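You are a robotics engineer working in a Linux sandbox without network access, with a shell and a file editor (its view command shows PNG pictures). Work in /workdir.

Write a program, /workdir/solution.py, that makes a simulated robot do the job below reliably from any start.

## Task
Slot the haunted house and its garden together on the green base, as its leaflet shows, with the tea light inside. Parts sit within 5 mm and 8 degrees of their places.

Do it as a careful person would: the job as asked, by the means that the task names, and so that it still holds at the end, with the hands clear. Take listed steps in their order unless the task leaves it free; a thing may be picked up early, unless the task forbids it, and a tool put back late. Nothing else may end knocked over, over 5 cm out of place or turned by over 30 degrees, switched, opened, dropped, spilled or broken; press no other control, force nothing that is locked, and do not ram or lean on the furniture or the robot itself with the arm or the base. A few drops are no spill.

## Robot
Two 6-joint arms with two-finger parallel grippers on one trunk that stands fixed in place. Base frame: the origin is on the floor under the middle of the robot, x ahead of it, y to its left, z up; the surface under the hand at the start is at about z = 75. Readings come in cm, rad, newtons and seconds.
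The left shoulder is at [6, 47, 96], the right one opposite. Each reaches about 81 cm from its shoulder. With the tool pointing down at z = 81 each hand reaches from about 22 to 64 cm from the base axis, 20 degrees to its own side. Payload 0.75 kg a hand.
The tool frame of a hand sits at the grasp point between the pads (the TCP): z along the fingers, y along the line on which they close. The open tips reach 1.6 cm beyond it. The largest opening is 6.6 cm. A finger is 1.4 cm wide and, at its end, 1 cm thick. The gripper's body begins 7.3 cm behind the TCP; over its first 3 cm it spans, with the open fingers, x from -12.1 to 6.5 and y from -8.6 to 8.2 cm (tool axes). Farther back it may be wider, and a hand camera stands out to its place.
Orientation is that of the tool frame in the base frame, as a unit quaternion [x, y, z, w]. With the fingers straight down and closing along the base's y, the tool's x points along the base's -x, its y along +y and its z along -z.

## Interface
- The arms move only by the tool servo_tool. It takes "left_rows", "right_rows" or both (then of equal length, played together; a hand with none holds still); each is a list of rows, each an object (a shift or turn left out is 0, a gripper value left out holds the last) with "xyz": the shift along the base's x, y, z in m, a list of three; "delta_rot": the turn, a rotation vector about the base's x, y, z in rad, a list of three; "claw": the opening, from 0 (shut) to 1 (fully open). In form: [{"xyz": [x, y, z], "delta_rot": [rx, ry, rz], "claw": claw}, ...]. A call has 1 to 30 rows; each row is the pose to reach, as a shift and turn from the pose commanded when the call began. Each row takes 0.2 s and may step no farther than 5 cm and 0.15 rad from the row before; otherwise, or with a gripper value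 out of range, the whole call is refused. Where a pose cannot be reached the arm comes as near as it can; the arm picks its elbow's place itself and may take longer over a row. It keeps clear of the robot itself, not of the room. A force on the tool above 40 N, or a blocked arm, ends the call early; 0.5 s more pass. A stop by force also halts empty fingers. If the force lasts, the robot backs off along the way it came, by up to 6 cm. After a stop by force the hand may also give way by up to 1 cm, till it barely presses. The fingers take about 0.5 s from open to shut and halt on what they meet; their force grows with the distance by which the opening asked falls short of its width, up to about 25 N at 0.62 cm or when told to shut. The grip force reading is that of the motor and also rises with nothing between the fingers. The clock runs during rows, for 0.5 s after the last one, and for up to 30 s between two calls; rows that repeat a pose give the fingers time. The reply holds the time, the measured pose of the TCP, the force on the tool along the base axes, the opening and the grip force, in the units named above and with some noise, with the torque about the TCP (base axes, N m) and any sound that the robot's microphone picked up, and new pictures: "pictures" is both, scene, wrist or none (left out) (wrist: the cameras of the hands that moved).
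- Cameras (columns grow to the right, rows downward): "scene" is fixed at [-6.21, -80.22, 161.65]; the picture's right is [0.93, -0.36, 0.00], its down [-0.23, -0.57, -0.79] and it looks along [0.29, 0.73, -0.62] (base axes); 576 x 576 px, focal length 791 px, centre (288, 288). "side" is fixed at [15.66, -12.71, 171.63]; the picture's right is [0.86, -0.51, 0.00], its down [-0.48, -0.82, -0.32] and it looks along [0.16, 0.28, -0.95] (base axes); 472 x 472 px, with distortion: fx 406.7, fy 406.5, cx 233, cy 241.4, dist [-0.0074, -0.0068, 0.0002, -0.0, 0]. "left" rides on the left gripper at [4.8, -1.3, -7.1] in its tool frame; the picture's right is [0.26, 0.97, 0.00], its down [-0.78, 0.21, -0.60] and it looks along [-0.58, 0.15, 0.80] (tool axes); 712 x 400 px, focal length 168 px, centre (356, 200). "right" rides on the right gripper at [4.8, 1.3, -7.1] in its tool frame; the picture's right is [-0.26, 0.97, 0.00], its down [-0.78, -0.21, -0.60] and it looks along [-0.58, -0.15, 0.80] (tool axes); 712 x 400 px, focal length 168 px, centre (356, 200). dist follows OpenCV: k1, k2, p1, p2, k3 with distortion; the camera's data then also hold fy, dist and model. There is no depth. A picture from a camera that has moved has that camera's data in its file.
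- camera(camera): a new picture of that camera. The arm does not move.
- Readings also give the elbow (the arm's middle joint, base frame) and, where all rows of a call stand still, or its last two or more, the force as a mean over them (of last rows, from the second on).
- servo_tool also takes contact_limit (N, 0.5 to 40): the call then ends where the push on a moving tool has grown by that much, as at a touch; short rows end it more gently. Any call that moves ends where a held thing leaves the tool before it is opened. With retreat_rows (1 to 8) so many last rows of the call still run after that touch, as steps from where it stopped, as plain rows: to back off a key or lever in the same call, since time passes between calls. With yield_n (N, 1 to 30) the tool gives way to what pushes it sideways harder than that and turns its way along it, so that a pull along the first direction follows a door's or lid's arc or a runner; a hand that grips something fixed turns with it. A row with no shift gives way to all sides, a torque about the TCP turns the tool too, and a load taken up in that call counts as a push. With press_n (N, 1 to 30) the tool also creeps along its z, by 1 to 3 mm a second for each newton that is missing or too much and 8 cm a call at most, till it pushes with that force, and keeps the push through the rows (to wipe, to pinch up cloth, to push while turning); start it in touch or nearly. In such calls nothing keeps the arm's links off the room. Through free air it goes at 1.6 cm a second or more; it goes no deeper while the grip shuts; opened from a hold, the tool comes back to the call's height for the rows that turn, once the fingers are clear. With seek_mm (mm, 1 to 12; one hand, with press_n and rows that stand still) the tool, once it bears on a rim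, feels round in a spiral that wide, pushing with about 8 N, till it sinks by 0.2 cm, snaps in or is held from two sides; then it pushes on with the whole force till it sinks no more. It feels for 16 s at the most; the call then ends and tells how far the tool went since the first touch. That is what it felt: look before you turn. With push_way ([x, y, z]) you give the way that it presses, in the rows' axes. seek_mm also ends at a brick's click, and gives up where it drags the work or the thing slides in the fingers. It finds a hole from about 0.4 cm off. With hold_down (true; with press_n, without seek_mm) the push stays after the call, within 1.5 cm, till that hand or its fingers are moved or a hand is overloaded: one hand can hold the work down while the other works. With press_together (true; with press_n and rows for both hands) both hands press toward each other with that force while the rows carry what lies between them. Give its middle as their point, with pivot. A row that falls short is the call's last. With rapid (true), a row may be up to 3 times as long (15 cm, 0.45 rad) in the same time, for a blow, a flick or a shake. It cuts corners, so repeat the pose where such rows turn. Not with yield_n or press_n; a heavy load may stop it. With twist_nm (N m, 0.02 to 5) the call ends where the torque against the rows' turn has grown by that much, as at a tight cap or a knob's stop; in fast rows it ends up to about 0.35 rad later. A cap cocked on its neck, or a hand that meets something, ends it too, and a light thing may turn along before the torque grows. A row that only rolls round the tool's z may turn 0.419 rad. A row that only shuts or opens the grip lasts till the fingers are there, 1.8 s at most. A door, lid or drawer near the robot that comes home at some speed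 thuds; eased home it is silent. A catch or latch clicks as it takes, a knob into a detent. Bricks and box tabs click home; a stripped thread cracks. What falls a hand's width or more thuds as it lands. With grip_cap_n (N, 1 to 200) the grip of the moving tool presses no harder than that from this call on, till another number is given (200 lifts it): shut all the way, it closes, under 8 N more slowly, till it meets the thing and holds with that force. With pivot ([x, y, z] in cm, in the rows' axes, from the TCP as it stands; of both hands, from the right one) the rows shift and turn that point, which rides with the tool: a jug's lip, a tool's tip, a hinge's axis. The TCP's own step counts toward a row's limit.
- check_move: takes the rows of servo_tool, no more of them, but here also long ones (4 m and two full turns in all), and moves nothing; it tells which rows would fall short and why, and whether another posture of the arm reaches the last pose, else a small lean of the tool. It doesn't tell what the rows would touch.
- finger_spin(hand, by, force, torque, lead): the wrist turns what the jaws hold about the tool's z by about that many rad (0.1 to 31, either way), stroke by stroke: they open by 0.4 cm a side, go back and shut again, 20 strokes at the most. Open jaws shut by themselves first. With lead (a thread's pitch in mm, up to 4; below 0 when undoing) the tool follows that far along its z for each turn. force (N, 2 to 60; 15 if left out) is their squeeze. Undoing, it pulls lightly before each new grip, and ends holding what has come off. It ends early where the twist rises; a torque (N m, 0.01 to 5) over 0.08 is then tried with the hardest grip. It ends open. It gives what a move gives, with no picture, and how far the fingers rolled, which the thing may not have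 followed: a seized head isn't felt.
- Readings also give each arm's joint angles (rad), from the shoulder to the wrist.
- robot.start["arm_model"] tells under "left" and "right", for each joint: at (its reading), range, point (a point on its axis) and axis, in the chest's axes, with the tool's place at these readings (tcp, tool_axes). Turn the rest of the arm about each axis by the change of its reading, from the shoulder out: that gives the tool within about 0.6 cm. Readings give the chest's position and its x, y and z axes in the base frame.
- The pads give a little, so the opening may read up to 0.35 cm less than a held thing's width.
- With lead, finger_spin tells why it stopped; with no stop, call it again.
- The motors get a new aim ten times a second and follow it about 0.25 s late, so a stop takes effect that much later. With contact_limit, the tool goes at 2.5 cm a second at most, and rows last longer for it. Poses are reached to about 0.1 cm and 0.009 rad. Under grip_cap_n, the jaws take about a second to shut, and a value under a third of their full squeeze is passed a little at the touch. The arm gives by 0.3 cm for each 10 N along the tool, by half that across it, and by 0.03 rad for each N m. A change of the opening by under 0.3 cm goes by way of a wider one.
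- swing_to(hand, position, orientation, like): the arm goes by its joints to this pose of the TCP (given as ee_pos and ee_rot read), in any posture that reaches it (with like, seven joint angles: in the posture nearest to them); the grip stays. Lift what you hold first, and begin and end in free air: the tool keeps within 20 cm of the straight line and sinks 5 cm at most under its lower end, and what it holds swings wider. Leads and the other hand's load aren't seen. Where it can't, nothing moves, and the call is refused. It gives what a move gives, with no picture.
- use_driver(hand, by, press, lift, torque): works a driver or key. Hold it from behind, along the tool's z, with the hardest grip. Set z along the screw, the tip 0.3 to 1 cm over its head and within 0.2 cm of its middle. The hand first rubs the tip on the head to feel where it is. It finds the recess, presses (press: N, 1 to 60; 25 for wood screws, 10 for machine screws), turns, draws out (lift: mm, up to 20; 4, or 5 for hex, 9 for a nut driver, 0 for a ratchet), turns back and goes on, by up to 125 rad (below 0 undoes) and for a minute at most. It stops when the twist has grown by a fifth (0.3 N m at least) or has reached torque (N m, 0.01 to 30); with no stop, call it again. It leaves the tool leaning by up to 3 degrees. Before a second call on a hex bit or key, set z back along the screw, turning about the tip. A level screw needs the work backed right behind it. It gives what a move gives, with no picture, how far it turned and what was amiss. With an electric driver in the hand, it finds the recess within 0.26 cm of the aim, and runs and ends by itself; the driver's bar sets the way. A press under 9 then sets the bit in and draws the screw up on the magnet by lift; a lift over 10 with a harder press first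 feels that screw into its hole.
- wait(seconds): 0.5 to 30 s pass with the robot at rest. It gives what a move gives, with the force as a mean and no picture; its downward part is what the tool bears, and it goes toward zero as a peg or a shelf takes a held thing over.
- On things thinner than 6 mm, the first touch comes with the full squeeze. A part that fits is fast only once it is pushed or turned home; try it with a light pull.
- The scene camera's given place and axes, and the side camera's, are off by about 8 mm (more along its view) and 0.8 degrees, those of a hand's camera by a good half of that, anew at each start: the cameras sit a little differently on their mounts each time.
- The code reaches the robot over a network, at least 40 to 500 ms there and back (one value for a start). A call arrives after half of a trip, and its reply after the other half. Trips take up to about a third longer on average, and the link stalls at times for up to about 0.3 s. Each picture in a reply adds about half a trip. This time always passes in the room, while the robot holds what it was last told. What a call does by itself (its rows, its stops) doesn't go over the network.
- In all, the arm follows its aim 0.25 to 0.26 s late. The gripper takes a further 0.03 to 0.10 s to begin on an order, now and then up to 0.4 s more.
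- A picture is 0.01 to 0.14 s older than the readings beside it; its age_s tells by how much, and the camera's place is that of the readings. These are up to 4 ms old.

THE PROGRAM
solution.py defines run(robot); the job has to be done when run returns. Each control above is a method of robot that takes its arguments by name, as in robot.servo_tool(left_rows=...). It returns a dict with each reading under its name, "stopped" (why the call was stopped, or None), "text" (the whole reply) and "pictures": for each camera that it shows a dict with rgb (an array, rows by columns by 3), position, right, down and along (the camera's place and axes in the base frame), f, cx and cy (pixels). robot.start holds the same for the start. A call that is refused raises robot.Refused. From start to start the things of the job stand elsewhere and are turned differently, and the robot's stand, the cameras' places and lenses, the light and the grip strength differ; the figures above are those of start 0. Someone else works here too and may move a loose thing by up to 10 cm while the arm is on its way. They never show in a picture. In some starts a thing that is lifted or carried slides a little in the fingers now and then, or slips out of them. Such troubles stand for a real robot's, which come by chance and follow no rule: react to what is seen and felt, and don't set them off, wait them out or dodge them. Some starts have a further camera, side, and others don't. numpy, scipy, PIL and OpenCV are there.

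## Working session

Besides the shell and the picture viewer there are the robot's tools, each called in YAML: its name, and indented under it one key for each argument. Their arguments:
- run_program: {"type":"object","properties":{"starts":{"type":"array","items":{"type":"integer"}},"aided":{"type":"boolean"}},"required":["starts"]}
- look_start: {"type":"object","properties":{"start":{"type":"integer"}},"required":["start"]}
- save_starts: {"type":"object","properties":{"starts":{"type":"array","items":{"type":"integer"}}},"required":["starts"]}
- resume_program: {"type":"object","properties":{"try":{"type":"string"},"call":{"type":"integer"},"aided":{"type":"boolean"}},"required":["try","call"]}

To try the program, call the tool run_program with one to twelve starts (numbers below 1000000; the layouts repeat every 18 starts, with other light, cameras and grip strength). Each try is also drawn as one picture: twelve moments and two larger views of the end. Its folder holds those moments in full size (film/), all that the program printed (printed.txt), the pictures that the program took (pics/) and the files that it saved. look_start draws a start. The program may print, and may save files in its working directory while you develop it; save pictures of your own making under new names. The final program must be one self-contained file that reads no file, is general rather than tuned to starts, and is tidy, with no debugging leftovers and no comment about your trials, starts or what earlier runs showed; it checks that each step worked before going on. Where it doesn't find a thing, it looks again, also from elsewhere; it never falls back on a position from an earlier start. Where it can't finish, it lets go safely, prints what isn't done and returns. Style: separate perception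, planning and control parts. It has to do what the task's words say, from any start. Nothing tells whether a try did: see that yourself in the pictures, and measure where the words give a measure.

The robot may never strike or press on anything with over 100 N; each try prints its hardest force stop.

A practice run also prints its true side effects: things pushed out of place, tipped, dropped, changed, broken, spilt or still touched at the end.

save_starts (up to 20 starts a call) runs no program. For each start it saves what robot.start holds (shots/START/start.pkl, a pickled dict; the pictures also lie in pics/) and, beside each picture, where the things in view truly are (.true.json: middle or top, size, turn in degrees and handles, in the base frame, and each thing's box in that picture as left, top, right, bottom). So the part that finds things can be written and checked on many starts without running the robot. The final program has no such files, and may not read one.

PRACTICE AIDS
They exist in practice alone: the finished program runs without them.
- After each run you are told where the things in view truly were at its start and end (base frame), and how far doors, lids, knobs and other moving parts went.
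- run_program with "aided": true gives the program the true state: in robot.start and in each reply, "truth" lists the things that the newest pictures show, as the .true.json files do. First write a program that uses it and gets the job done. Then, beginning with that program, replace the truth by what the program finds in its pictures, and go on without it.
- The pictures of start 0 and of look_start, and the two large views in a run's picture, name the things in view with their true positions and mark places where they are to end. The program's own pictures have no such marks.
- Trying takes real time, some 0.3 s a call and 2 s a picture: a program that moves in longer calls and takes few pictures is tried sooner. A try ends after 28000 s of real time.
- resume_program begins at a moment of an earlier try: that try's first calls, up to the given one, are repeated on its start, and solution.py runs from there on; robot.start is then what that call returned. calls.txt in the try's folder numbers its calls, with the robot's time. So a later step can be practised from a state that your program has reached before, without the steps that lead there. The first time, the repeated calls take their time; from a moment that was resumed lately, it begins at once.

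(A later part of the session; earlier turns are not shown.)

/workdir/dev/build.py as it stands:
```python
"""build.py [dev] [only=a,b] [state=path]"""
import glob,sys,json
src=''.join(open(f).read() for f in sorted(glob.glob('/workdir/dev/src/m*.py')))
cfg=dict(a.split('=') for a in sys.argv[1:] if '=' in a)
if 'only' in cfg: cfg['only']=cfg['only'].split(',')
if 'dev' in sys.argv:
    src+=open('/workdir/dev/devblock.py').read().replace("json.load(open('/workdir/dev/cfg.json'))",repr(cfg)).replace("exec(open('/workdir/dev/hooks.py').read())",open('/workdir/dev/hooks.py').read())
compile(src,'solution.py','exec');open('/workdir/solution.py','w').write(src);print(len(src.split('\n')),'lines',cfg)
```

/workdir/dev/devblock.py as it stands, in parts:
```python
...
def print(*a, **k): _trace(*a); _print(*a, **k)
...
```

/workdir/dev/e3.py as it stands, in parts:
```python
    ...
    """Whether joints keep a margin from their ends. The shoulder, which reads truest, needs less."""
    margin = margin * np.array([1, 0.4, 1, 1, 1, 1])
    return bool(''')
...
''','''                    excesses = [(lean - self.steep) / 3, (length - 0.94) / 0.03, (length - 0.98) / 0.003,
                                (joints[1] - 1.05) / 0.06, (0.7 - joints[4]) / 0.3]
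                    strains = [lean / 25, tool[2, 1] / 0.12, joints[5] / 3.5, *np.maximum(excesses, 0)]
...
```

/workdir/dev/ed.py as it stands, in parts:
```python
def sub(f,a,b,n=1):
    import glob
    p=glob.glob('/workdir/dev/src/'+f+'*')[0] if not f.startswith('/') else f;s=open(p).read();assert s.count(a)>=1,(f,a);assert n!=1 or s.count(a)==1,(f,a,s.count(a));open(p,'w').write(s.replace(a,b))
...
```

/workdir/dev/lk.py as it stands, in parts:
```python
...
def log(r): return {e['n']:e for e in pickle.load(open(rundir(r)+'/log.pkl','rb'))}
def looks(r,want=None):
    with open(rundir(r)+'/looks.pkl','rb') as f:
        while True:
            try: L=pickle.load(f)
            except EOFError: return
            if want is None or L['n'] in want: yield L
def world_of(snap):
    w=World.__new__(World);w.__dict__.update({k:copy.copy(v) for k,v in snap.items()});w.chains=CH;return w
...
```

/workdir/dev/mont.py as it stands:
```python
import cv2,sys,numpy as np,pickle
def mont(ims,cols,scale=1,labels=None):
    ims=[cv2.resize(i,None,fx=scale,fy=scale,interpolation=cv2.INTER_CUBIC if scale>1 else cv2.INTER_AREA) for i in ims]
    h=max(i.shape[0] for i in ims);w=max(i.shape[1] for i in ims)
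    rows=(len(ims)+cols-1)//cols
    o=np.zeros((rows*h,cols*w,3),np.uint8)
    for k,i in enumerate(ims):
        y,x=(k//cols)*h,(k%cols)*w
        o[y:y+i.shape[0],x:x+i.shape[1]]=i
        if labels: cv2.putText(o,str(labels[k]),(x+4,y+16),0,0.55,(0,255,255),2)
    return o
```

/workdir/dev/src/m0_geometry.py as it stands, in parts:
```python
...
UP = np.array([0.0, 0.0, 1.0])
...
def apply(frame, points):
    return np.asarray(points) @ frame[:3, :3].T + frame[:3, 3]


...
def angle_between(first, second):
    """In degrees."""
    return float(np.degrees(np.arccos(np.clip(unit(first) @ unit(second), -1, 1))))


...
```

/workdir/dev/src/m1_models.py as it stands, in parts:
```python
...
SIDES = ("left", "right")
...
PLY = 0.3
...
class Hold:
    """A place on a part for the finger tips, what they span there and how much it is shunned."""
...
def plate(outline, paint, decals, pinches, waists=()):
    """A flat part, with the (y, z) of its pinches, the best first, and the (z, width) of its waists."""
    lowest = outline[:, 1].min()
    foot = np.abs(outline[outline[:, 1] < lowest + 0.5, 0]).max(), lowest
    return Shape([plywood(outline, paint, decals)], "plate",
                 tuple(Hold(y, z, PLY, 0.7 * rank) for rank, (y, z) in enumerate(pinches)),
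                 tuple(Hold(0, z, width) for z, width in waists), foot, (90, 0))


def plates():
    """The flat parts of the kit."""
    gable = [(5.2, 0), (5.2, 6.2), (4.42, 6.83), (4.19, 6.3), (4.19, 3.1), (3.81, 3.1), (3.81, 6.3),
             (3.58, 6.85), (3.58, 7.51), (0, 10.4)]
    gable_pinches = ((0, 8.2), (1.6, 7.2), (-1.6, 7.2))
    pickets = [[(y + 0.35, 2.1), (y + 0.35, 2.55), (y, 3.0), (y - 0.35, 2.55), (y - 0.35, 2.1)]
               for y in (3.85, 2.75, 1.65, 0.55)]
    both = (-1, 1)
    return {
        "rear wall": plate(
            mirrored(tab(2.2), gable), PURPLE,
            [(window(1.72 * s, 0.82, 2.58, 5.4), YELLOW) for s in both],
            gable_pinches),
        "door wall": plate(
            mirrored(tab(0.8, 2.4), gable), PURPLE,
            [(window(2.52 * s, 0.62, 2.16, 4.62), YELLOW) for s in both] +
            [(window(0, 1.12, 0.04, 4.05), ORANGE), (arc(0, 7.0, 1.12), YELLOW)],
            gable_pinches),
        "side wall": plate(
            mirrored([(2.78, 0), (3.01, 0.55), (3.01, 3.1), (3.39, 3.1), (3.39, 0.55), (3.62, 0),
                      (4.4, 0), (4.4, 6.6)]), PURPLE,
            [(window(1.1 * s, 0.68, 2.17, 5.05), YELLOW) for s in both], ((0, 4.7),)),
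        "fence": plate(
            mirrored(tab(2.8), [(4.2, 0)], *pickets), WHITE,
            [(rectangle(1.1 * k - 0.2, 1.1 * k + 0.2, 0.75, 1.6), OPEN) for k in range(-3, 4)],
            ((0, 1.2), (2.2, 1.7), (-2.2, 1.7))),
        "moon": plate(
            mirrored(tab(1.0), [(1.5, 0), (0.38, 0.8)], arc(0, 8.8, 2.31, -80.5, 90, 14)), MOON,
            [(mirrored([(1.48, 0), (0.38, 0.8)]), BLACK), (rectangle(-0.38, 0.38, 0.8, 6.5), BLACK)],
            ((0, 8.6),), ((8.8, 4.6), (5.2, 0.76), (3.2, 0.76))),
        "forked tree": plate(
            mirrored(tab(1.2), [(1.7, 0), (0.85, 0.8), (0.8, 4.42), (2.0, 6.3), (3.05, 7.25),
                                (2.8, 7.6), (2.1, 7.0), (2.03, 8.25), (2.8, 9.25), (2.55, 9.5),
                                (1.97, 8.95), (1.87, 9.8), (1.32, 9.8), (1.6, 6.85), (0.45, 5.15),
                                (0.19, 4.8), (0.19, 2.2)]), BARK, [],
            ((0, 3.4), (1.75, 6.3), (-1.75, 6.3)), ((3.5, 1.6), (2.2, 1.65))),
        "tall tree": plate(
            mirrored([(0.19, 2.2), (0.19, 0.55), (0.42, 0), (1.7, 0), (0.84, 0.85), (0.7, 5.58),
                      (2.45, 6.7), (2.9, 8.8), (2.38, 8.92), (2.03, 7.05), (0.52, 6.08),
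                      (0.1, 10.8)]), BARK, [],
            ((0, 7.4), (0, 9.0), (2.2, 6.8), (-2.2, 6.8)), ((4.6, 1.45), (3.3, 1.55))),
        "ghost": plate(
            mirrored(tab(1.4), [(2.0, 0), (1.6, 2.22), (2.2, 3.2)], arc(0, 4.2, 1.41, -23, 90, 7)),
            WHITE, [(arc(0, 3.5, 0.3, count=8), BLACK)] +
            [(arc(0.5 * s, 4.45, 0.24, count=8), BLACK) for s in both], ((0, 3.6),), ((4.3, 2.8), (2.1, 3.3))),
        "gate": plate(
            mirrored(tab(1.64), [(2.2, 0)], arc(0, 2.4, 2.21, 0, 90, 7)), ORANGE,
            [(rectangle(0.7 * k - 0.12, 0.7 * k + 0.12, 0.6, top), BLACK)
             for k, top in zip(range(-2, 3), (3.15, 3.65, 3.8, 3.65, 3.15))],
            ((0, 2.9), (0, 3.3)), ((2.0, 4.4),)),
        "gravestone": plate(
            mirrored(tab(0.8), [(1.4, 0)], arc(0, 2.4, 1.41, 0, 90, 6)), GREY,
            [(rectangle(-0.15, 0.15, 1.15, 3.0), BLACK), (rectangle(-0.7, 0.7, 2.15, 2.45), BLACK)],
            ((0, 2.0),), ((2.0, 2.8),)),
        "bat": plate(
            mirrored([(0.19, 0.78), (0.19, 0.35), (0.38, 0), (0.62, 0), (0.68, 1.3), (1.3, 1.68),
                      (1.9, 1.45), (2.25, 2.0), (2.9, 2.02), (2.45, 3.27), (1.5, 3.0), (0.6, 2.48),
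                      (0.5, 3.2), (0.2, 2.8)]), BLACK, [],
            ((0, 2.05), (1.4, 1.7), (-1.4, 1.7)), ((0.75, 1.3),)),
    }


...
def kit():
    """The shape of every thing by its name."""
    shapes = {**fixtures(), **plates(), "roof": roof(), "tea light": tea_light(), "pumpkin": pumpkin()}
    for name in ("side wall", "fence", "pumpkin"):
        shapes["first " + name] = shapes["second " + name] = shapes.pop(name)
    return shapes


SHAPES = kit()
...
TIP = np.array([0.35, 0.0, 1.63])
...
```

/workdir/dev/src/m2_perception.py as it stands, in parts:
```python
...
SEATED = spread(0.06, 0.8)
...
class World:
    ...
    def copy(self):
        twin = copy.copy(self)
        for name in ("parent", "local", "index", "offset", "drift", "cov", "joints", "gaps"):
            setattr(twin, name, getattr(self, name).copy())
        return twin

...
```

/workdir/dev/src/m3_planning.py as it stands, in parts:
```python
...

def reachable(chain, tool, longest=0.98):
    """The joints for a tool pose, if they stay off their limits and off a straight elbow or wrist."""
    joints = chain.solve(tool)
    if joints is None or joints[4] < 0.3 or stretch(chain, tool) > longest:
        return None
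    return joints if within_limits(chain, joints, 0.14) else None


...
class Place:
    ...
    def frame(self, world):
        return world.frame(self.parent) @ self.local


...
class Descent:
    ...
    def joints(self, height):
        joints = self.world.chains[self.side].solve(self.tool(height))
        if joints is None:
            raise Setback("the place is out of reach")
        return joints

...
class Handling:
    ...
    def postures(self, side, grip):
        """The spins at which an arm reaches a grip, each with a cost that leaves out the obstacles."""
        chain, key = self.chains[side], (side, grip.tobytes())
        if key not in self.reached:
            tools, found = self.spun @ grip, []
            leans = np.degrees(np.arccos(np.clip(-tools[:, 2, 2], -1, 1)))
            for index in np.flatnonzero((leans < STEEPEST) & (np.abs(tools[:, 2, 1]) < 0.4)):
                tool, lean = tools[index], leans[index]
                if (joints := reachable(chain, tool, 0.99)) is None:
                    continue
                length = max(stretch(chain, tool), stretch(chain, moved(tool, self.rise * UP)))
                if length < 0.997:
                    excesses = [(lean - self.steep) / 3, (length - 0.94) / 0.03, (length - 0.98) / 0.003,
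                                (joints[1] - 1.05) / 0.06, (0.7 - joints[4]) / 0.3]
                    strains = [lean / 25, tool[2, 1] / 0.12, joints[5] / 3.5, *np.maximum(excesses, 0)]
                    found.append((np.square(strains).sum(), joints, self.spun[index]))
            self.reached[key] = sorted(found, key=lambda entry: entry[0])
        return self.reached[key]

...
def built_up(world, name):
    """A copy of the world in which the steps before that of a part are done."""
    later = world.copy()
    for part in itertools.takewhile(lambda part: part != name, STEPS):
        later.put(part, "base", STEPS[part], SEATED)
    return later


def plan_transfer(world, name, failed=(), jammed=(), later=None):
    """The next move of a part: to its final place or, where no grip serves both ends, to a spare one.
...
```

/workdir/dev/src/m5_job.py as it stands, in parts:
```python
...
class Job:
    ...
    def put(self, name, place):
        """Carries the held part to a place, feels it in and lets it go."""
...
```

```bash
cd /workdir && cat > dev/s5.py <<'EOF'
import sys,re;sys.path.insert(0,'dev')
from lk import *
for r in sys.argv[1:]:
    seen={};order=[]
    for L in looks(r):
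        a=L['after']
        for name,p in a['parent'].items():
            if p in SIDES and name in SHAPES and SHAPES[name].kind=='plate':
                T=a['local'][name];n=T[:3,0]*np.sign(T[1,0])
                # plate normal in tool frame; roll about tool x, yaw about tool z ; y at tip
                y=(T[:3,3]-TIP)@n/n[1]
                seen.setdefault((p,name),[]).append((np.degrees(n[2]),np.degrees(-n[0]),y))
    for s in SIDES:
        print(r,s[0],' '.join(f"{n.split()[0][:4]}({v[min(2,len(v)-1)][0]:+.1f} {v[min(2,len(v)-1)][1]:+.1f} {v[min(2,len(v)-1)][2]:+.2f})" for (p,n),v in seen.items() if p==s))
EOF
python3 dev/s5.py 39.91 26.75 26.77 26.81 16.52 39.85 39.87 39.88 39.89 39.90; grep -n "def measure_grip" -A32 dev/src/m2*.py; grep -n "def fit_mount" -A32 dev/src/m2*.py
```

```text
39.91 l door(+0.0 -0.0 +0.00) rear(+0.1 -0.0 +0.01) firs(-0.1 -0.2 +0.00) seco(-0.1 -0.2 +0.00) fork(+0.1 +0.6 -0.00) tall(+0.3 -0.1 +0.02) grav(-0.4 -0.8 +0.01) firs(+0.4 -0.1 -0.00) seco(+0.2 -0.0 +0.01)
39.91 r bat(-0.1 +0.2 -0.01) fork(+0.0 +0.3 -0.01) tall(-0.0 +0.3 -0.01) grav(-0.3 -0.2 -0.01) ghos(-0.2 -0.3 -0.01) gate(-0.1 -0.5 -0.00)
26.75 l door(+0.1 -0.1 +0.01) rear(+0.1 +0.0 +0.00) firs(+0.1 +0.1 +0.01) seco(+0.2 -0.0 +0.00) fork(+0.2 -0.1 +0.02) tall(+0.5 -0.5 +0.02) grav(+0.0 -0.4 +0.00)
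26.75 r bat(+0.0 +0.2 +0.00) tall(+0.0 +0.5 -0.01) ghos(-0.2 -0.6 +0.00) moon(-1.5 -1.8 -0.01)
26.77 l door(-0.1 -0.2 +0.00) rear(-0.1 -0.1 +0.01) firs(-0.1 -0.1 +0.01) seco(-0.1 -0.1 +0.00) bat(+0.3 -0.3 +0.02)
26.77 r bat(+0.3 +0.8 +0.01) fork(+0.3 -0.4 +0.00)
26.81 l door(+0.1 +0.0 +0.01) rear(+0.1 -0.0 +0.01) firs(+0.1 +0.1 +0.01) seco(+0.2 -0.1 +0.01) fork(-1.0 -0.4 -0.04)
26.81 r bat(+0.3 -2.5 +0.03) fork(-2.7 -1.7 -0.00)
16.52 l door(+0.0 -0.0 -0.00) rear(-0.1 -0.2 +0.01) firs(-0.1 -0.1 -0.00) seco(-0.1 -0.2 +0.00) bat(-0.4 -0.8 +0.03) fork(+0.0 -0.5 +0.02) tall(+0.4 +0.1 +0.01) grav(-0.1 -0.4 +0.00) firs(+0.0 +0.1 -0.01) seco(-0.1 -0.1 +0.00)
16.52 r bat(-0.4 +0.6 -0.01) fork(-0.3 +0.5 -0.01) tall(-0.2 +0.1 -0.01) grav(-0.2 -0.7 +0.00) ghos(-0.4 -0.6 -0.01) moon(+0.5 -4.0 -0.11) gate(-0.3 -0.3 -0.02)
39.85 l door(-0.0 +0.0 +0.01) rear(-0.0 +0.1 +0.01) firs(+0.1 +0.2 +0.01) seco(-0.0 +0.0 +0.01) fork(-0.1 -0.6 +0.01) tall(+0.6 -0.0 +0.03) grav(-0.0 -0.3 +0.00) firs(+0.5 -0.0 -0.00) seco(+0.4 +0.2 +0.02)
39.85 r bat(+0.1 -0.0 -0.00) tall(+0.1 +0.4 -0.01) ghos(-0.2 -0.4 -0.01) moon(-0.0 -0.1 -0.01) gate(-0.0 -0.3 -0.01)
39.87 l door(+0.2 +0.1 +0.02) rear(+0.1 +0.1 +0.01) firs(+0.2 +0.1 +0.01) seco(+0.1 -0.0 +0.01) fork(+0.1 -0.1 +0.02) tall(+0.4 +0.2 +0.03) grav(-0.1 -0.4 +0.02) firs(+0.8 +0.3 -0.00) seco(+0.8 +0.4 +0.02)
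39.87 r bat(-0.5 +1.3 -0.00) tall(-0.0 +0.4 -0.01) ghos(-0.5 -0.9 -0.00) moon(+0.1 -0.2 +0.00) gate(+0.2 +0.1 -0.00)
39.88 l door(-0.1 -0.1 -0.00) rear(-0.1 -0.2 +0.01) firs(-0.2 -0.1 +0.00) seco(+0.0 -0.1 +0.00) fork(+0.0 -0.7 +0.02) tall(-0.8 -0.4 -0.05) grav(+0.0 -0.5 -0.00) firs(+0.6 +0.0 -0.00) seco(+0.6 +0.1 +0.02)
39.88 r bat(-0.6 +0.9 -0.03) fork(-0.1 -0.1 -0.03) tall(-0.1 +0.1 -0.02) grav(-0.1 -0.5 -0.00) ghos(-0.2 -0.2 -0.01) moon(+0.0 +0.4 -0.01) gate(-0.0 +0.2 -0.01)
39.89 l door(+0.1 +0.0 +0.01) rear(+0.0 +0.0 +0.01) firs(-0.0 -0.1 +0.02) seco(-0.0 -0.0 +0.01) fork(-0.0 -0.3 +0.01) tall(+0.4 -0.0 +0.03) grav(-0.1 +0.0 +0.01) firs(+0.8 -0.1 +0.00) seco(+0.5 +0.8 +0.01)
39.89 r bat(-0.3 +0.8 -0.01) tall(-0.1 +0.4 -0.03) ghos(-0.3 -0.5 -0.01) moon(-0.2 -0.2 -0.04) gate(-0.2 +0.1 -0.01)
39.90 l door(+0.3 +0.1 -0.01) rear(+0.3 +0.1 +0.01) firs(+0.3 +0.1 +0.00) seco(+0.1 +0.0 -0.00) fork(-0.1 +0.1 +0.00) tall(+0.6 +0.1 +0.02) grav(-0.5 -0.2 +0.02) firs(+0.5 +0.1 -0.00) seco(+0.5 +0.1 +0.00)
39.90 r bat(-0.3 +0.5 -0.02) tall(+0.0 +0.3 -0.02) ghos(-0.1 -0.7 -0.02) moon(+0.2 -0.0 -0.02) gate(-0.2 -0.3 -0.05)
496:def measure_grip(world, views, name):
497-    """Finds how a part sits in the fingers, where it may have slid or turned. Returns whether it was seen."""
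498-    pinch, trials = pinch_frame(world, name), []
499-    across = 2.0 if SHAPES[name].round or edgewise(name, pinch) else 0.3
500-    for turn, slack in ((0, 1), (0, 3), (-20, 3), (20, 3), (-40, 3), (40, 3)):
501-        trial = world.copy()
502-        trial.local[name] = pose(*TIP, pitch=turn) @ pose(*-TIP) @ world.local[name]
503-        trial.loosen(name, slack * spread((0.2, 0.01, 0.2), (across, 3, across)), pinch)
504-        trials.append((0.04 * (slack - 1), trial))
505-    return any(track_best(world, views, name, trials, CLEAR))
506-
507-
508-BOARDS = ("base", "wall rack", "garden rack")
509-BENCH = np.array([(17.0, -40.0), (72.0, 52.0)])
510-COLOUR_SPREAD = np.array([0.34, 0.11, 0.12])
511-
512-
513-def ground(world, spots):
514-    """The height of the table, or of the board on it, at these places."""
515-    spots = np.c_[np.atleast_2d(spots)[:, :2], np.zeros(len(np.atleast_2d(spots)))]
516-    height = np.full(len(spots), TABLE_Z)
517-    for name in BOARDS:
518-        if name in world.local:
519-            local = apply(inverse(world.frame(name)), spots)[:, :2]
520-            height[(np.abs(local) < SHAPES[name].corners.max(0)[:2]).all(1)] = TABLE_Z + BOARD
521-    return height
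522-
523-
524-def bedded(world, shape, frame):
525-    """The pose to which a shape settles from about this one, where it may lie across a board's edge."""
526-    for _ in range(2):
527-        points = apply(frame, shape.points[::2])
528-        middle = points.mean(0)
474:def fit_mount(world, views):
475-    """Finds how a hand's camera sits, from views of its fingers at several gaps. Returns whether it did."""
476-    side, trials = views[0].side, []
477-    for shift in itertools.product((0, -0.45, 0.45), (0, -0.45, 0.45), (0, -0.8, 0.8, -1.6, 1.6)):
478-        trial = world.copy()
479-        trial.put(eye(side), side, CAMERA_MOUNT[side] @ pose(*shift), MOUNT_ERROR)
480-        trials.append((0.0, trial))
481-    return pooled(track_best(world, views, side, trials, 0.82)).clear
482-
483-
484-def track_base(world, views):
485-    """Fits the base, which is loose and may have been pushed a little."""
486-    pushed = world.copy()
487-    pushed.loosen("base", spread((0.5, 0.5, 0.01), (0.02, 0.02, 1.5)))
488-    return track_best(world, views, "base", ((0.0, world.copy()), (0.08, pushed)), 0.72)
489-
490-
491-def pinch_frame(world, name):
492-    """The tool's axes at the finger tips, in the frame of a held part."""
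493-    return inverse(world.local[name]) @ pose(*TIP)
494-
495-
496-def measure_grip(world, views, name):
497-    """Finds how a part sits in the fingers, where it may have slid or turned. Returns whether it was seen."""
498-    pinch, trials = pinch_frame(world, name), []
499-    across = 2.0 if SHAPES[name].round or edgewise(name, pinch) else 0.3
500-    for turn, slack in ((0, 1), (0, 3), (-20, 3), (20, 3), (-40, 3), (40, 3)):
501-        trial = world.copy()
502-        trial.local[name] = pose(*TIP, pitch=turn) @ pose(*-TIP) @ world.local[name]
503-        trial.loosen(name, slack * spread((0.2, 0.01, 0.2), (across, 3, across)), pinch)
504-        trials.append((0.04 * (slack - 1), trial))
505-    return any(track_best(world, views, name, trials, CLEAR))
506-
```

```bash
cd /workdir && echo "f,1.0,5.2,full,24,0.0,1.0;f,1.0,5.2,full,24,0.08,-0.8 f,0,3.4,full,24,0.0,1.0;f,0,3.4,full,24,0.08,-0.8 m,0,2.6,full,24,0.0,1.0;m,0,2.6,full,24,0.08,-0.8;m,0,2.6,full,16,-0.1,-1.0" > dev/queue.txt && python3 dev/build.py dev exp=/workdir/dev/x36.py state=/workdir/runs/030_start77/state_57.pkl
```

```text
2816 lines {'exp': '/workdir/dev/x36.py', 'state': '/workdir/runs/030_start77/state_57.pkl'}
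```

resume_program:
  try: "030_start77"
  call: 57
  aided: true

```text
start 77: the program ran to its end; ended at 261 s after 50 calls; force stops 0; side effects: none; picture: runs/040_start77/film.png
truly, at the start (base frame, cm): slotted lawn base middle [42.6, 12.0, 75.7], turned -90.0 degrees; rear house wall middle [57.5, 34.5, 81.2], turned -90.0 degrees; door house wall middle [53.3, 34.5, 81.2], turned -90.0 degrees; short house wall middle [49.1, 34.5, 78.8], turned -90.0 degrees; short house wall middle [44.9, 34.5, 78.8], turned -90.0 degrees; plywood bat middle [45.8, -17.8, 77.2], turned -90.0 degrees; forked tree middle [54.2, -9.8, 80.9], turned -90.0 degrees; tall tree middle [54.2, -18.4, 80.9], turned -90.0 degrees; plywood moon middle [58.4, -14.0, 81.5], turned -90.0 degrees; plywood ghost middle [50.0, -18.0, 78.8], turned -90.0 degrees; plywood gravestone middle [45.8, -9.8, 77.9], turned -90.0 degrees; picket fence middle [40.7, 34.5, 77.4], turned -90.0 degrees; picket fence middle [36.5, 34.5, 77.4], turned -90.0 degrees; garden gate middle [50.0, -9.8, 78.3], turned -90.0 degrees; wooden pumpkin middle [65.3, -23.5, 76.4], turned -99.0 degrees; wooden pumpkin middle [63.6, -8.0, 76.3], turned -96.0 degrees
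truly, at the end (base frame, cm): slotted lawn base middle [42.6, 12.0, 75.7], turned -90.0 degrees; rear house wall middle [57.5, 34.5, 81.2], turned -90.0 degrees; door house wall middle [53.3, 34.5, 81.2], turned -90.0 degrees; short house wall middle [49.1, 34.5, 78.8], turned -90.0 degrees; short house wall middle [44.9, 34.5, 78.8], turned -90.0 degrees; plywood bat middle [45.8, -17.8, 77.2], turned -90.0 degrees; forked tree middle [54.5, -9.9, 80.9], turned -90.0 degrees; tall tree middle [54.2, -18.4, 80.9], turned -90.0 degrees; plywood moon middle [58.4, -14.0, 81.5], turned -90.0 degrees; plywood ghost middle [50.0, -18.0, 78.8], turned -90.0 degrees; plywood gravestone middle [45.8, -9.8, 77.9], turned -90.0 degrees; picket fence middle [40.7, 34.5, 77.4], turned -90.0 degrees; picket fence middle [36.5, 34.5, 77.4], turned -90.0 degrees; garden gate middle [50.0, -9.8, 78.3], turned -90.0 degrees; wooden pumpkin middle [65.3, -23.5, 76.4], turned -99.0 degrees; wooden pumpkin middle [63.6, -8.0, 76.3], turned -96.0 degrees
```

```bash
cd /workdir && tail -2 dev/results.txt | cut -c1-200
```

```text
XX fork z 6.3 full: 2 grips, STUCK [-0.2 -0.1  0.  -2.   1. ] bias 0.0 1.0 mv [-0.09 -0.18] mean -0.13
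XX fork z 5.2 full: 12 grips, STUCK [ 0.4 -0.1  0.   0.  -1. ] bias 0.0 1.0 mv [ 0.31  0.02  0.34 -0.12  0.21 -0.2 ] mean 0.15
```

resume_program:
  try: "030_start77"
  call: 57
  aided: true

```text
start 77: the program ran to its end; ended at 383 s after 157 calls; force stops 0; side effects: none; picture: runs/041_start77/film.png
truly, at the start (base frame, cm): slotted lawn base middle [42.6, 12.0, 75.7], turned -90.0 degrees; rear house wall middle [57.5, 34.5, 81.2], turned -90.0 degrees; door house wall middle [53.3, 34.5, 81.2], turned -90.0 degrees; short house wall middle [49.1, 34.5, 78.8], turned -90.0 degrees; short house wall middle [44.9, 34.5, 78.8], turned -90.0 degrees; plywood bat middle [45.8, -17.8, 77.2], turned -90.0 degrees; forked tree middle [54.2, -9.8, 80.9], turned -90.0 degrees; tall tree middle [54.2, -18.4, 80.9], turned -90.0 degrees; plywood moon middle [58.4, -14.0, 81.5], turned -90.0 degrees; plywood ghost middle [50.0, -18.0, 78.8], turned -90.0 degrees; plywood gravestone middle [45.8, -9.8, 77.9], turned -90.0 degrees; picket fence middle [40.7, 34.5, 77.4], turned -90.0 degrees; picket fence middle [36.5, 34.5, 77.4], turned -90.0 degrees; garden gate middle [50.0, -9.8, 78.3], turned -90.0 degrees; wooden pumpkin middle [65.3, -23.5, 76.4], turned -99.0 degrees; wooden pumpkin middle [63.6, -8.0, 76.3], turned -96.0 degrees
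truly, at the end (base frame, cm): slotted lawn base middle [42.6, 12.0, 75.7], turned -90.0 degrees; rear house wall middle [57.5, 34.5, 81.2], turned -90.0 degrees; door house wall middle [53.3, 34.5, 81.2], turned -90.0 degrees; short house wall middle [49.1, 34.5, 78.8], turned -90.0 degrees; short house wall middle [44.9, 34.5, 78.8], turned -90.0 degrees; plywood bat middle [45.8, -17.8, 77.2], turned -90.0 degrees; forked tree middle [54.2, -9.8, 80.9], turned -90.0 degrees; tall tree middle [54.2, -18.4, 80.9], turned -90.0 degrees; plywood moon middle [58.2, -14.0, 81.5], turned -90.0 degrees; plywood ghost middle [50.0, -18.0, 78.8], turned -90.0 degrees; plywood gravestone middle [45.8, -9.8, 77.9], turned -90.0 degrees; picket fence middle [40.7, 34.5, 77.4], turned -90.0 degrees; picket fence middle [36.5, 34.5, 77.4], turned -90.0 degrees; garden gate middle [50.0, -9.8, 78.3], turned -90.0 degrees; wooden pumpkin middle [65.3, -23.5, 76.4], turned -99.0 degrees; wooden pumpkin middle [63.6, -8.0, 76.3], turned -96.0 degrees
```

```bash
cd /workdir && tail -2 dev/results.txt | cut -c1-200; grep XX runs/041_start77/trace.txt | cut -c1-200
```

```text
XX fork z 3.4 full: 24 grips, fine [ 0.1 -0.1  0.   0.   0. ] bias 0.0 1.0 mv [ 0.07  0.12  0.2  -0.09  0.25  0.25] mean 0.10
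XX fork z 3.4 full: 24 grips, fine [0.1 0.  0.  0.  0. ] bias 0.08 -0.8 mv [ 0.02 -0.15 -0.03 -0.18  0.02 -0.04] mean -0.08
[67 222s] XX at forked tree right cost 26.3 0.0 3.4 tool y [ 1.  0. -0.] z [-0.    0.16 -0.99]
[140 301s] XX fork z 3.4 full: 24 grips, fine [ 0.1 -0.1  0.   0.   0. ] bias 0.0 1.0 mv [ 0.07  0.12  0.2  -0.09  0.25  0.25] mean 0.10
[213 380s] XX fork z 3.4 full: 24 grips, fine [0.1 0.  0.  0.  0. ] bias 0.08 -0.8 mv [ 0.02 -0.15 -0.03 -0.18  0.02 -0.04] mean -0.08
```

resume_program:
  try: "030_start77"
  call: 57
  aided: true

```text
start 77: the program ran to its end; ended at 430 s after 203 calls; force stops 0; side effects: none; picture: runs/042_start77/film.png
truly, at the start (base frame, cm): slotted lawn base middle [42.6, 12.0, 75.7], turned -90.0 degrees; rear house wall middle [57.5, 34.5, 81.2], turned -90.0 degrees; door house wall middle [53.3, 34.5, 81.2], turned -90.0 degrees; short house wall middle [49.1, 34.5, 78.8], turned -90.0 degrees; short house wall middle [44.9, 34.5, 78.8], turned -90.0 degrees; plywood bat middle [45.8, -17.8, 77.2], turned -90.0 degrees; forked tree middle [54.2, -9.8, 80.9], turned -90.0 degrees; tall tree middle [54.2, -18.4, 80.9], turned -90.0 degrees; plywood moon middle [58.4, -14.0, 81.5], turned -90.0 degrees; plywood ghost middle [50.0, -18.0, 78.8], turned -90.0 degrees; plywood gravestone middle [45.8, -9.8, 77.9], turned -90.0 degrees; picket fence middle [40.7, 34.5, 77.4], turned -90.0 degrees; picket fence middle [36.5, 34.5, 77.4], turned -90.0 degrees; garden gate middle [50.0, -9.8, 78.3], turned -90.0 degrees; wooden pumpkin middle [65.3, -23.5, 76.4], turned -99.0 degrees; wooden pumpkin middle [63.6, -8.0, 76.3], turned -96.0 degrees
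truly, at the end (base frame, cm): slotted lawn base middle [42.6, 12.0, 75.7], turned -90.0 degrees; rear house wall middle [57.5, 34.5, 81.2], turned -90.0 degrees; door house wall middle [53.3, 34.5, 81.2], turned -90.0 degrees; short house wall middle [49.1, 34.5, 78.8], turned -90.0 degrees; short house wall middle [44.9, 34.5, 78.8], turned -90.0 degrees; plywood bat middle [45.8, -17.8, 77.2], turned -90.0 degrees; forked tree middle [54.2, -9.8, 80.9], turned -90.0 degrees; tall tree middle [54.2, -18.3, 80.9], turned -90.0 degrees; plywood moon middle [58.3, -14.1, 81.5], turned -90.0 degrees; plywood ghost middle [50.0, -18.0, 78.8], turned -90.0 degrees; plywood gravestone middle [45.8, -9.8, 77.9], turned -90.0 degrees; picket fence middle [40.7, 34.5, 77.4], turned -90.0 degrees; picket fence middle [36.5, 34.5, 77.4], turned -90.0 degrees; garden gate middle [50.0, -9.8, 78.3], turned -90.0 degrees; wooden pumpkin middle [65.3, -23.5, 76.4], turned -99.0 degrees; wooden pumpkin middle [63.6, -8.0, 76.3], turned -96.0 degrees
```

```bash
cd /workdir && grep XX runs/042_start77/trace.txt | cut -c1-200; grep XX runs/040_start77/trace.txt | cut -c1-200; ls runs/041_start77/film | head -20
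```

```text
[64 214s] XX at moon right cost 9.4 0.0 2.6 tool y [-1.   -0.01  0.  ] z [-0.    0.45 -0.89]
[137 294s] XX moon z 2.6 full: 24 grips, fine [-0.2  0.   0.   0.   2. ] bias 0.0 1.0 mv [ 0.22  0.14  0.14  0.    0.03 -0.11] mean 0.09
[210 374s] XX moon z 2.6 full: 24 grips, fine [0.2 0.  0.  0.  2. ] bias 0.08 -0.8 mv [ 0.11 -0.4  -0.1  -0.01 -0.04 -0.05] mean -0.17
[259 427s] XX moon z 2.6 full: 16 grips, fine [-0.2 -0.1  0.   0.   2. ] bias -0.1 -1.0 mv [ 0.    0.2   0.    0.18  0.03 -0.08] mean 0.00
[69 218s] XX at forked tree right cost 15.0 1.0 5.2 tool y [-1. -0.  0.] z [-0.    0.16 -0.99]
[106 259s] XX fork z 5.2 full: 12 grips, STUCK [ 0.4 -0.1  0.   0.  -1. ] bias 0.0 1.0 mv [ 0.31  0.02  0.34 -0.12  0.21 -0.2 ] mean 0.15
00_192s.png
01_222s.png
02_236s.png
03_256s.png
04_275s.png
05_288s.png
06_302s.png
07_315s.png
08_335s.png
09_355s.png
10_367s.png
11_383s.png
```

```bash
cd /workdir && python3 - <<'EOF'
import sys;sys.path.insert(0,'dev')
from lk import *
L=log('40.77')
for n,e in L.items():
    r=e.get('reply',e)
    t=r.get('truth') or e.get('truth')
    if t:
        print(n,[(x['name'][:6],x['centre'],x['yaw'],x.get('tilt')) for x in t if 'forked' in x['name'] or 'moon' in x['name']])
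print(list(L.values())[-1].keys())
EOF
cat dev/hooks.py | head -80
```

```text
58 [('forked', [54.2, -9.8, 80.9], -90.0, 0), ('plywoo', [58.4, -14.0, 81.5], -90.0, 0)]
59 [('forked', [54.2, -9.8, 80.9], -90.0, 0), ('plywoo', [58.4, -14.0, 81.5], -90.0, 0)]
60 [('forked', [54.2, -9.8, 80.9], -90.0, 0), ('plywoo', [58.4, -14.0, 81.5], -90.0, 0)]
61 [('forked', [54.2, -9.8, 80.9], -90.0, 0), ('plywoo', [58.4, -14.0, 81.5], -90.0, 0)]
62 [('forked', [54.2, -9.8, 80.9], -90.0, 0), ('plywoo', [58.4, -14.0, 81.5], -90.0, 0)]
63 [('forked', [54.2, -9.8, 80.9], -90.0, 0), ('plywoo', [58.4, -14.0, 81.5], -90.0, 0)]
64 [('forked', [54.2, -9.8, 80.9], -90.0, 0), ('plywoo', [58.4, -14.0, 81.5], -90.0, 0)]
65 [('forked', [54.2, -9.8, 80.9], -90.0, 0), ('plywoo', [58.4, -14.0, 81.5], -90.0, 0)]
66 [('forked', [54.2, -9.8, 80.9], -90.0, 0), ('plywoo', [58.4, -14.0, 81.5], -90.0, 0)]
67 [('forked', [54.2, -9.8, 80.9], -90.0, 0), ('plywoo', [58.4, -14.0, 81.5], -90.0, 0)]
68 [('forked', [54.2, -9.8, 80.9], -90.0, 1), ('plywoo', [58.4, -14.0, 81.5], -90.0, 0)]
69 [('forked', [54.1, -9.8, 80.9], -90.0, 1), ('plywoo', [58.4, -14.0, 81.5], -90.0, 0)]
70 [('forked', [54.1, -9.8, 80.9], -90.0, 1), ('plywoo', [58.4, -14.0, 81.5], -90.0, 0)]
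71 [('forked', [54.2, -9.8, 80.9], -90.0, 0), ('plywoo', [58.4, -14.0, 81.5], -90.0, 0)]
72 [('forked', [54.1, -9.7, 80.9], -90.0, 2), ('plywoo', [58.4, -14.0, 81.5], -90.0, 0)]
73 [('forked', [54.2, -9.8, 80.9], -90.0, 0), ('plywoo', [58.4, -14.0, 81.5], -90.0, 0)]
74 [('forked', [54.2, -9.8, 80.9], -90.0, 0), ('plywoo', [58.4, -14.0, 81.5], -90.0, 0)]
75 [('forked', [54.2, -9.7, 80.9], -90.0, 0), ('plywoo', [58.4, -14.0, 81.5], -90.0, 0)]
76 [('forked', [54.2, -9.8, 80.9], -90.0, 0), ('plywoo', [58.4, -14.0, 81.5], -90.0, 0)]
77 [('forked', [54.2, -9.8, 80.9], -90.0, 0), ('plywoo', [58.4, -14.0, 81.5], -90.0, 0)]
78 [('forked', [54.1, -9.7, 80.9], -90.0, 1), ('plywoo', [58.4, -14.0, 81.5], -90.0, 0)]
79 [('forked', [54.0, -9.8, 80.9], -90.0, 2), ('plywoo', [58.4, -14.0, 81.5], -90.0, 0)]
80 [('forked', [54.0, -9.8, 80.9], -90.0, 2), ('plywoo', [58.4, -14.0, 81.5], -90.0, 0)]
81 [('forked', [54.2, -9.7, 80.9], -91.0, 0), ('plywoo', [58.4, -14.0, 81.5], -90.0, 0)]
82 [('forked', [54.2, -9.8, 80.9], -91.0, 0), ('plywoo', [58.4, -14.0, 81.5], -90.0, 0)]
83 [('forked', [54.2, -9.8, 80.9], -91.0, 0), ('plywoo', [58.4, -14.0, 81.5], -90.0, 0)]
84 [('forked', [54.1, -9.7, 81.0], -90.0, 2), ('plywoo', [58.4, -14.0, 81.5], -90.0, 0)]
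85 [('forked', [54.2, -9.8, 80.9], -90.0, 0), ('plywoo', [58.4, -14.0, 81.5], -90.0, 0)]
86 [('forked', [54.2, -9.8, 80.9], -90.0, 0), ('plywoo', [58.4, -14.0, 81.5], -90.0, 0)]
87 [('forked', [54.1, -9.8, 80.9], -91.0, 1), ('plywoo', [58.4, -14.0, 81.5], -90.0, 0)]
88 [('forked', [54.0, -9.8, 80.9], -90.0, 2), ('plywoo', [58.4, -14.0, 81.5], -90.0, 0)]
89 [('forked', [54.0, -9.8, 80.9], -90.0, 2), ('plywoo', [58.4, -14.0, 81.5], -90.0, 0)]
90 [('forked', [54.2, -9.7, 80.9], -90.0, 0), ('plywoo', [58.4, -14.0, 81.5], -90.0, 0)]
91 [('forked', [54.2, -9.8, 80.9], -90.0, 0), ('plywoo', [58.4, -14.0, 81.5], -90.0, 0)]
92 [('forked', [54.2, -9.8, 80.9], -90.0, 0), ('plywoo', [58.4, -14.0, 81.5], -90.0, 0)]
93 [('forked', [54.1, -9.7, 80.9], -91.0, 1), ('plywoo', [58.4, -14.0, 81.5], -90.0, 0)]
94 [('forked', [54.2, -9.8, 80.9], -90.0, 0), ('plywoo', [58.4, -14.0, 81.5], -90.0, 0)]
95 [('forked', [54.2, -9.8, 80.9], -90.0, 0), ('plywoo', [58.4, -14.0, 81.5], -90.0, 0)]
96 [('forked', [54.2, -9.7, 80.9], -91.0, 1), ('plywoo', [58.4, -14.0, 81.5], -90.0, 0)]
97 [('forked', [54.2, -9.8, 80.9], -91.0, 0), ('plywoo', [58.4, -14.0, 81.5], -90.0, 0)]
98 [('forked', [54.2, -9.8, 80.9], -91.0, 0), ('plywoo', [58.4, -14.0, 81.5], -90.0, 0)]
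99 [('forked', [54.1, -9.8, 80.9], -90.0, 1), ('plywoo', [58.4, -14.0, 81.5], -90.0, 0)]
100 [('forked', [54.2, -9.8, 80.9], -90.0, 0), ('plywoo', [58.4, -14.0, 81.5], -90.0, 0)]
101 [('forked', [54.2, -9.8, 80.9], -90.0, 0), ('plywoo', [58.4, -14.0, 81.5], -90.0, 0)]
102 [('forked', [54.1, -9.7, 80.9], -90.0, 1), ('plywoo', [58.4, -14.0, 81.5], -90.0, 0)]
103 [('forked', [54.2, -9.8, 80.9], -90.0, 0), ('plywoo', [58.4, -14.0, 81.5], -90.0, 0)]
104 [('forked', [54.2, -9.8, 80.9], -90.0, 0), ('plywoo', [58.4, -14.0, 81.5], -90.0, 0)]
105 [('forked', [54.4, -9.9, 80.9], -89.0, 1), ('plywoo', [58.4, -14.0, 81.5], -90.0, 0)]
106 [('forked', [54.5, -9.9, 80.9], -90.0, 0), ('plywoo', [58.4, -14.0, 81.5], -90.0, 0)]
107 [('forked', [54.5, -9.9, 80.9], -90.0, 0), ('plywoo', [58.4, -14.0, 81.5], -90.0, 0)]
dict_keys(['n', 'name', 'args', 'stopped', 'text', 'time_s', 'left_ee_pos', 'left_ee_rot', 'left_wrist_force', 'left_wrist_torque', 'left_finger_gap', 'left_gripper_force', 'left_joint angles', 'left_elbow', 'right_ee_pos', 'right_ee_rot', 'right_wrist_force', 'right_wrist_torque', 'right_finger_gap', 'right_gripper_force', 'right_joint angles', 'right_elbow', "right joints allow a turn about the tool's z of", 'chest position', 'chest axes', 'truth'])
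_wrap(Job, 'take', lambda s, n, t: f"{n} {t.side} lean {angle_between((t.source @ t.grip)[:3,2], -UP):.0f} pinch {apply(t.grip, TIP)} at {t.source[:3,3]} tilt {angle_between(t.source[:3,2], UP):.0f} -> {t.place.parent} {t.place.final}")
_wrap(Job, 'put', lambda s, n, p: f"{n} {s.world.parent[n]} {p.parent} {p.final} {p.local[:3,3]}")
_wrap(Job, 'sits', None, lambda s, r, w: f"{r} h {w.height():.2f} {np.array(deviation(w.name, s.world.frame(w.name), w.place.frame(s.world)))} {(inverse(w.place.frame(s.world)) @ s.world.frame(w.name))[:3,3]}")
_wrap(Job, 'enter', None, lambda s, r, w, e: f"{w.name} e {e} aside {w.aside} h {w.height():.2f} off {s.arms.miss(w.side, w.tool(w.height()), w.foot())[:2]} F {s.arms.push(w.side):.1f}")
_lower0 = Job.lower
def _lower(s, w, floor, force):
    _S['steps'] = []; _S['way'] = w
    try: _lower0(s, w, floor, force)
    finally: say(f"  lower {w.name} floor {floor} force {force}: " + ' '.join(_S.pop('steps')))
Job.lower = _lower
_wrap(Job, 'true_up', lambda s, w: _rel(s.world.within(w.name, 'base')), lambda s, r, w: _rel(s.world.within(w.name, 'base')))
_wrap(Job, 'search', lambda s, *a: a)
_wrap(Job, 'survey', lambda s: '', lambda s, r: '\n'.join(f"{n} {_rel(s.world.frame(n))}" for n in s.world.things() if n not in RACKED) + f"\n{ {k: np.degrees(v) for k, v in s.world.offset.items()} }")
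_wrap(Job, 'park', lambda s, a, *b: a)
_wrap(Job, 'calibrate', None, lambda s, r, a: f"{a} {to_twist(inverse(CAMERA_MOUNT[a]) @ s.world.local[eye(a)])}")
_wrap(Arms, 'grip', None, lambda s, r, side, gap: f"{gap:.2f} gap {s.world.gaps[side]} force {s.reply[side + '_gripper_force']}")
_settle0 = Arms.settle
def _settle(s, side, tool, about, *a, **k):
    n = _S['n']; r = _settle0(s, side, tool, about, *a, **k); m = s.miss(side, tool, about)
    say(f"    settle {_S['n'] - n} calls -> {r:.1f} {m[:3]} {np.degrees(m[3:])}"); return r
Arms.settle = _settle
_line0 = Arms.line
def _line(s, side, tool, *b, **k):
    a = s.world.frame(side); r = _line0(s, side, tool, *b, **k)
    if 'steps' in _S: _S['steps'].append(f"{_S['way'].height():.2f}({s.push(side):.0f}){'' if r else '!'}")
    elif k or not r: say(f"    line {r} asked {tool[:3,3] - a[:3,3]} got {s.world.frame(side)[:3,3] - a[:3,3]} force {s.reply[side + '_wrist_force']} gap {s.world.gaps[side]}")
    return r
Arms.line = _line
_wrap(Job, 'review', lambda s, n: '', lambda s, r, n: r)
_dip0 = Arms.dip
def _dip(s, side, depth, **k):
    a = s.world.frame(side); r = _dip0(s, side, depth, **k)
    say(f"    dip {r} asked {depth:.2f} got {s.world.frame(side)[:3,3] - a[:3,3]} force {s.reply[side + '_wrist_force']}")
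    return r
Arms.dip = _dip
```

```bash
cd /workdir && cat dev/ed.py && python3 - <<'EOF'
import sys;sys.path.insert(0,'dev')
from ed import *
sub('m1','''    """A flat part, with the (y, z) of its pinches, the best first, and the (z, width) of its waists."""''',
'''    """A flat part, with the (y, z, cost) of its pinches and the (z, width) of its waists."""''')
sub('m1','''                 tuple(Hold(y, z, PLY, 0.7 * rank) for rank, (y, z) in enumerate(pinches)),''',
'''                 tuple(Hold(y, z, PLY, cost) for y, z, cost in pinches),''')
sub('m1','''    """The flat parts of the kit."""''','''    """The flat parts of the kit. A pinch high over a narrow tab is shunned, as it can lever the tab fast."""''')
sub('m1','''((0, 8.2), (1.6, 7.2), (-1.6, 7.2))''','''((0, 8.2, 0), (1.6, 7.2, 1), (-1.6, 7.2, 1))''')
sub('m1','''((0, 4.7),)),''','''((0, 4.7, 0),)),''')
sub('m1','''((0, 1.2), (2.2, 1.7), (-2.2, 1.7))),''','''((0, 1.2, 0), (2.2, 1.7, 1), (-2.2, 1.7, 1))),''')
sub('m1','''((0, 8.6),), ((8.8''','''((0, 2.7, 0), (0, 3.6, 0.5), (0, 8.6, 12)), ((8.8''')
sub('m1','''((0, 3.4), (1.75, 6.3), (-1.75, 6.3)), ''','''((0, 3.4, 0), (1.75, 6.3, 5), (-1.75, 6.3, 5)), ''')
sub('m1','''((0, 7.4), (0, 9.0), (2.2, 6.8), (-2.2, 6.8)), ''','''((0, 7.4, 0), (0, 9.0, 1), (2.2, 6.8, 1.5), (-2.2, 6.8, 1.5)), ''')
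sub('m1','''((0, 3.6),), ((4.3''','''((0, 3.6, 0),), ((4.3''')
sub('m1','''((0, 2.9), (0, 3.3)), ''','''((0, 2.9, 0), (0, 3.3, 0.7)), ''')
sub('m1','''((0, 2.0),), ((2.0, 2.8),)),''','''((0, 2.0, 0),), ((2.0, 2.8),)),''')
sub('m1','''((0, 2.05), (1.4, 1.7), (-1.4, 1.7)), ''','''((0, 2.05, 0), (1.4, 1.7, 1), (-1.4, 1.7, 1)), ''')
sub('m3','''def reachable(chain, tool, longest=0.98):''','''def reachable(chain, tool, longest=0.98, straightest=0.3):''')
sub('m3','''joints[4] < 0.3 or stretch''','''joints[4] < straightest or stretch''')
sub('m3','''[1, 0.4, 1, 1, 1, 1]''','''[1, 0.2, 1, 1, 1, 1]''')
sub('m3','''reachable(chain, tool, 0.99)) is None''','''reachable(chain, tool, 0.99, 0.17)) is None''')
sub('m3','''                                (joints[1] - 1.05) / 0.06, (0.7 - joints[4]) / 0.3]''','''                                (joints[1] - 1.05) / 0.06, (joints[1] - 1.16) / 0.01,
                                (0.7 - joints[4]) / 0.3, (0.32 - joints[4]) / 0.04]''')
EOF
cat dev/eng.py | head -30; cat > dev/s6.py <<'EOF'
import sys;sys.path.insert(0,'dev')
from lk import *
L=next(looks('39.95',[52]));w=world_of(L['after'])
name=sys.argv[1]
if name=='roof': w=built_up(w,'roof')
F=w.frame(name)
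for x in eval(sys.argv[2]):
    row=[]
    for y in eval(sys.argv[3]):
        G=F.copy();G[:2,3]=x,y;w.put(name,None,G,SEATED)
        tr=plan_transfer(w,name)
        row.append('    -     ' if tr is None else f"{tr.cost:4.0f}{tr.side[0]}{angle_between((tr.source@tr.grip)[:3,2],-UP):2.0f}{'F' if apply(tr.grip,TIP)[2]>2 else ' '}{' ' if tr.place.final else '*'} ")
    print(x,*row,flush=True)
EOF
time python3 dev/s6.py "tea light" "(60,61.5,62.6,63.5)" "(-3,-0.7,2,5,9)"
```

```text
def sub(f,a,b,n=1):
    import glob
    p=glob.glob('/workdir/dev/src/'+f+'*')[0] if not f.startswith('/') else f;s=open(p).read();assert s.count(a)>=1,(f,a);assert n!=1 or s.count(a)==1,(f,a,s.count(a));open(p,'w').write(s.replace(a,b))
def between(f,a,b,new):
    import glob
    p=glob.glob('/workdir/dev/src/'+f+'*')[0];s=open(p).read();assert s.count(a)==1,(a,s.count(a));i=s.index(a);j=s.index(b,i+1) if b else len(s);open(p,'w').write(s[:i]+new+s[j:])
"""import helper: builds the modules into one namespace"""
import glob,os,sys,pickle,time,json
_d=os.path.dirname(os.path.abspath(__file__))
for _f in sorted(glob.glob(_d+'/src/m*.py')): exec(compile(open(_f).read(),_f,'exec'))
sys.path.insert(0,_d)
from mont import mont
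np.set_printoptions(precision=2,suppress=True,linewidth=200)
def overlay(world,view,names,scale=2,crop=None,wire=True):
    im=cv2.resize(np.ascontiguousarray(np.clip(view.rgb[...,::-1],0,255)).astype(np.uint8),None,fx=scale,fy=scale,interpolation=cv2.INTER_CUBIC)
    for n in names:
        if n not in world.local and n not in SIDES: continue
        e=visible_edges(world,view,n)
        if not len(e.pixel): continue
        pl,ft=edge_candidates(view,e,3);m=(ft*np.exp(-.5*(pl/.55)**2)).sum(1);m=m/(m+CLUTTER)
        for p,k in zip(e.pixel,m):
            c=(0,255,0) if k>.6 else (0,255,255) if k>.3 else (0,0,255)
            x,y=((p+.5)*scale-.5);cv2.circle(im,(int(round(x*4)),int(round(y*4))),4 if scale>2 else 2,c,-1,shift=2)
    if crop: im=im[crop[1]*scale:crop[3]*scale,crop[0]*scale:crop[2]*scale]
    return np.ascontiguousarray(im)
def synth(world,view):
    px=np.stack(np.meshgrid(np.arange(712),np.arange(400)),-1).reshape(-1,2).astype(float)
    i,m,r,_=render(view,world.frame(eye(view.side),view),world.scene(view),px,1)
    return np.clip(shaded(m,r),0,255).reshape(400,712,3)[...,::-1].astype(np.uint8)
def world6(log):
    w=World({s:Chain(log[0]['arm_model'][s],np.array([0,0,96.])) for s in SIDES});w.read(log[0])
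    w.offset={'left': np.array([-0.0068, -0.0053, 0.0074, 0.0222, -0.01, -0.0952]), 'right': np.array([-0.007, 0.0088, -0.0125, -0.0005, 0.0246, 0.0586])}
    for s,m in (('left',((-.56,.04,.01),(.3,-.35,.02))),('right',((-.27,.21,.34),(.31,-.49,0)))):
        T=CAMERA_MOUNT[s].copy();T[:3,3]+=m[0];T[:3,:3]=Rotation.from_rotvec(np.radians(m[1])).as_matrix()@T[:3,:3]
        w.put(eye(s),s,T,spread(.1,.2));w.cov[w.index[s],w.index[s]]=np.eye(6)*.004**2
    w.put('base',None,pose(28.4,16.5,76.5),spread((.05,.05,.02),(.05,.05,.3)))
60   18l54F     11l45F      8l36       6l36       4l27   
61.5   34l54F     19l45F     10l45       7l36       5l27   
62.6     -        21l54F     12l45F      9l36       6l36   
63.5     -        69l63F     16l45F     10l45       7l36   
real	0m40.777s
user	0m34.397s
sys	0m0.303s
```

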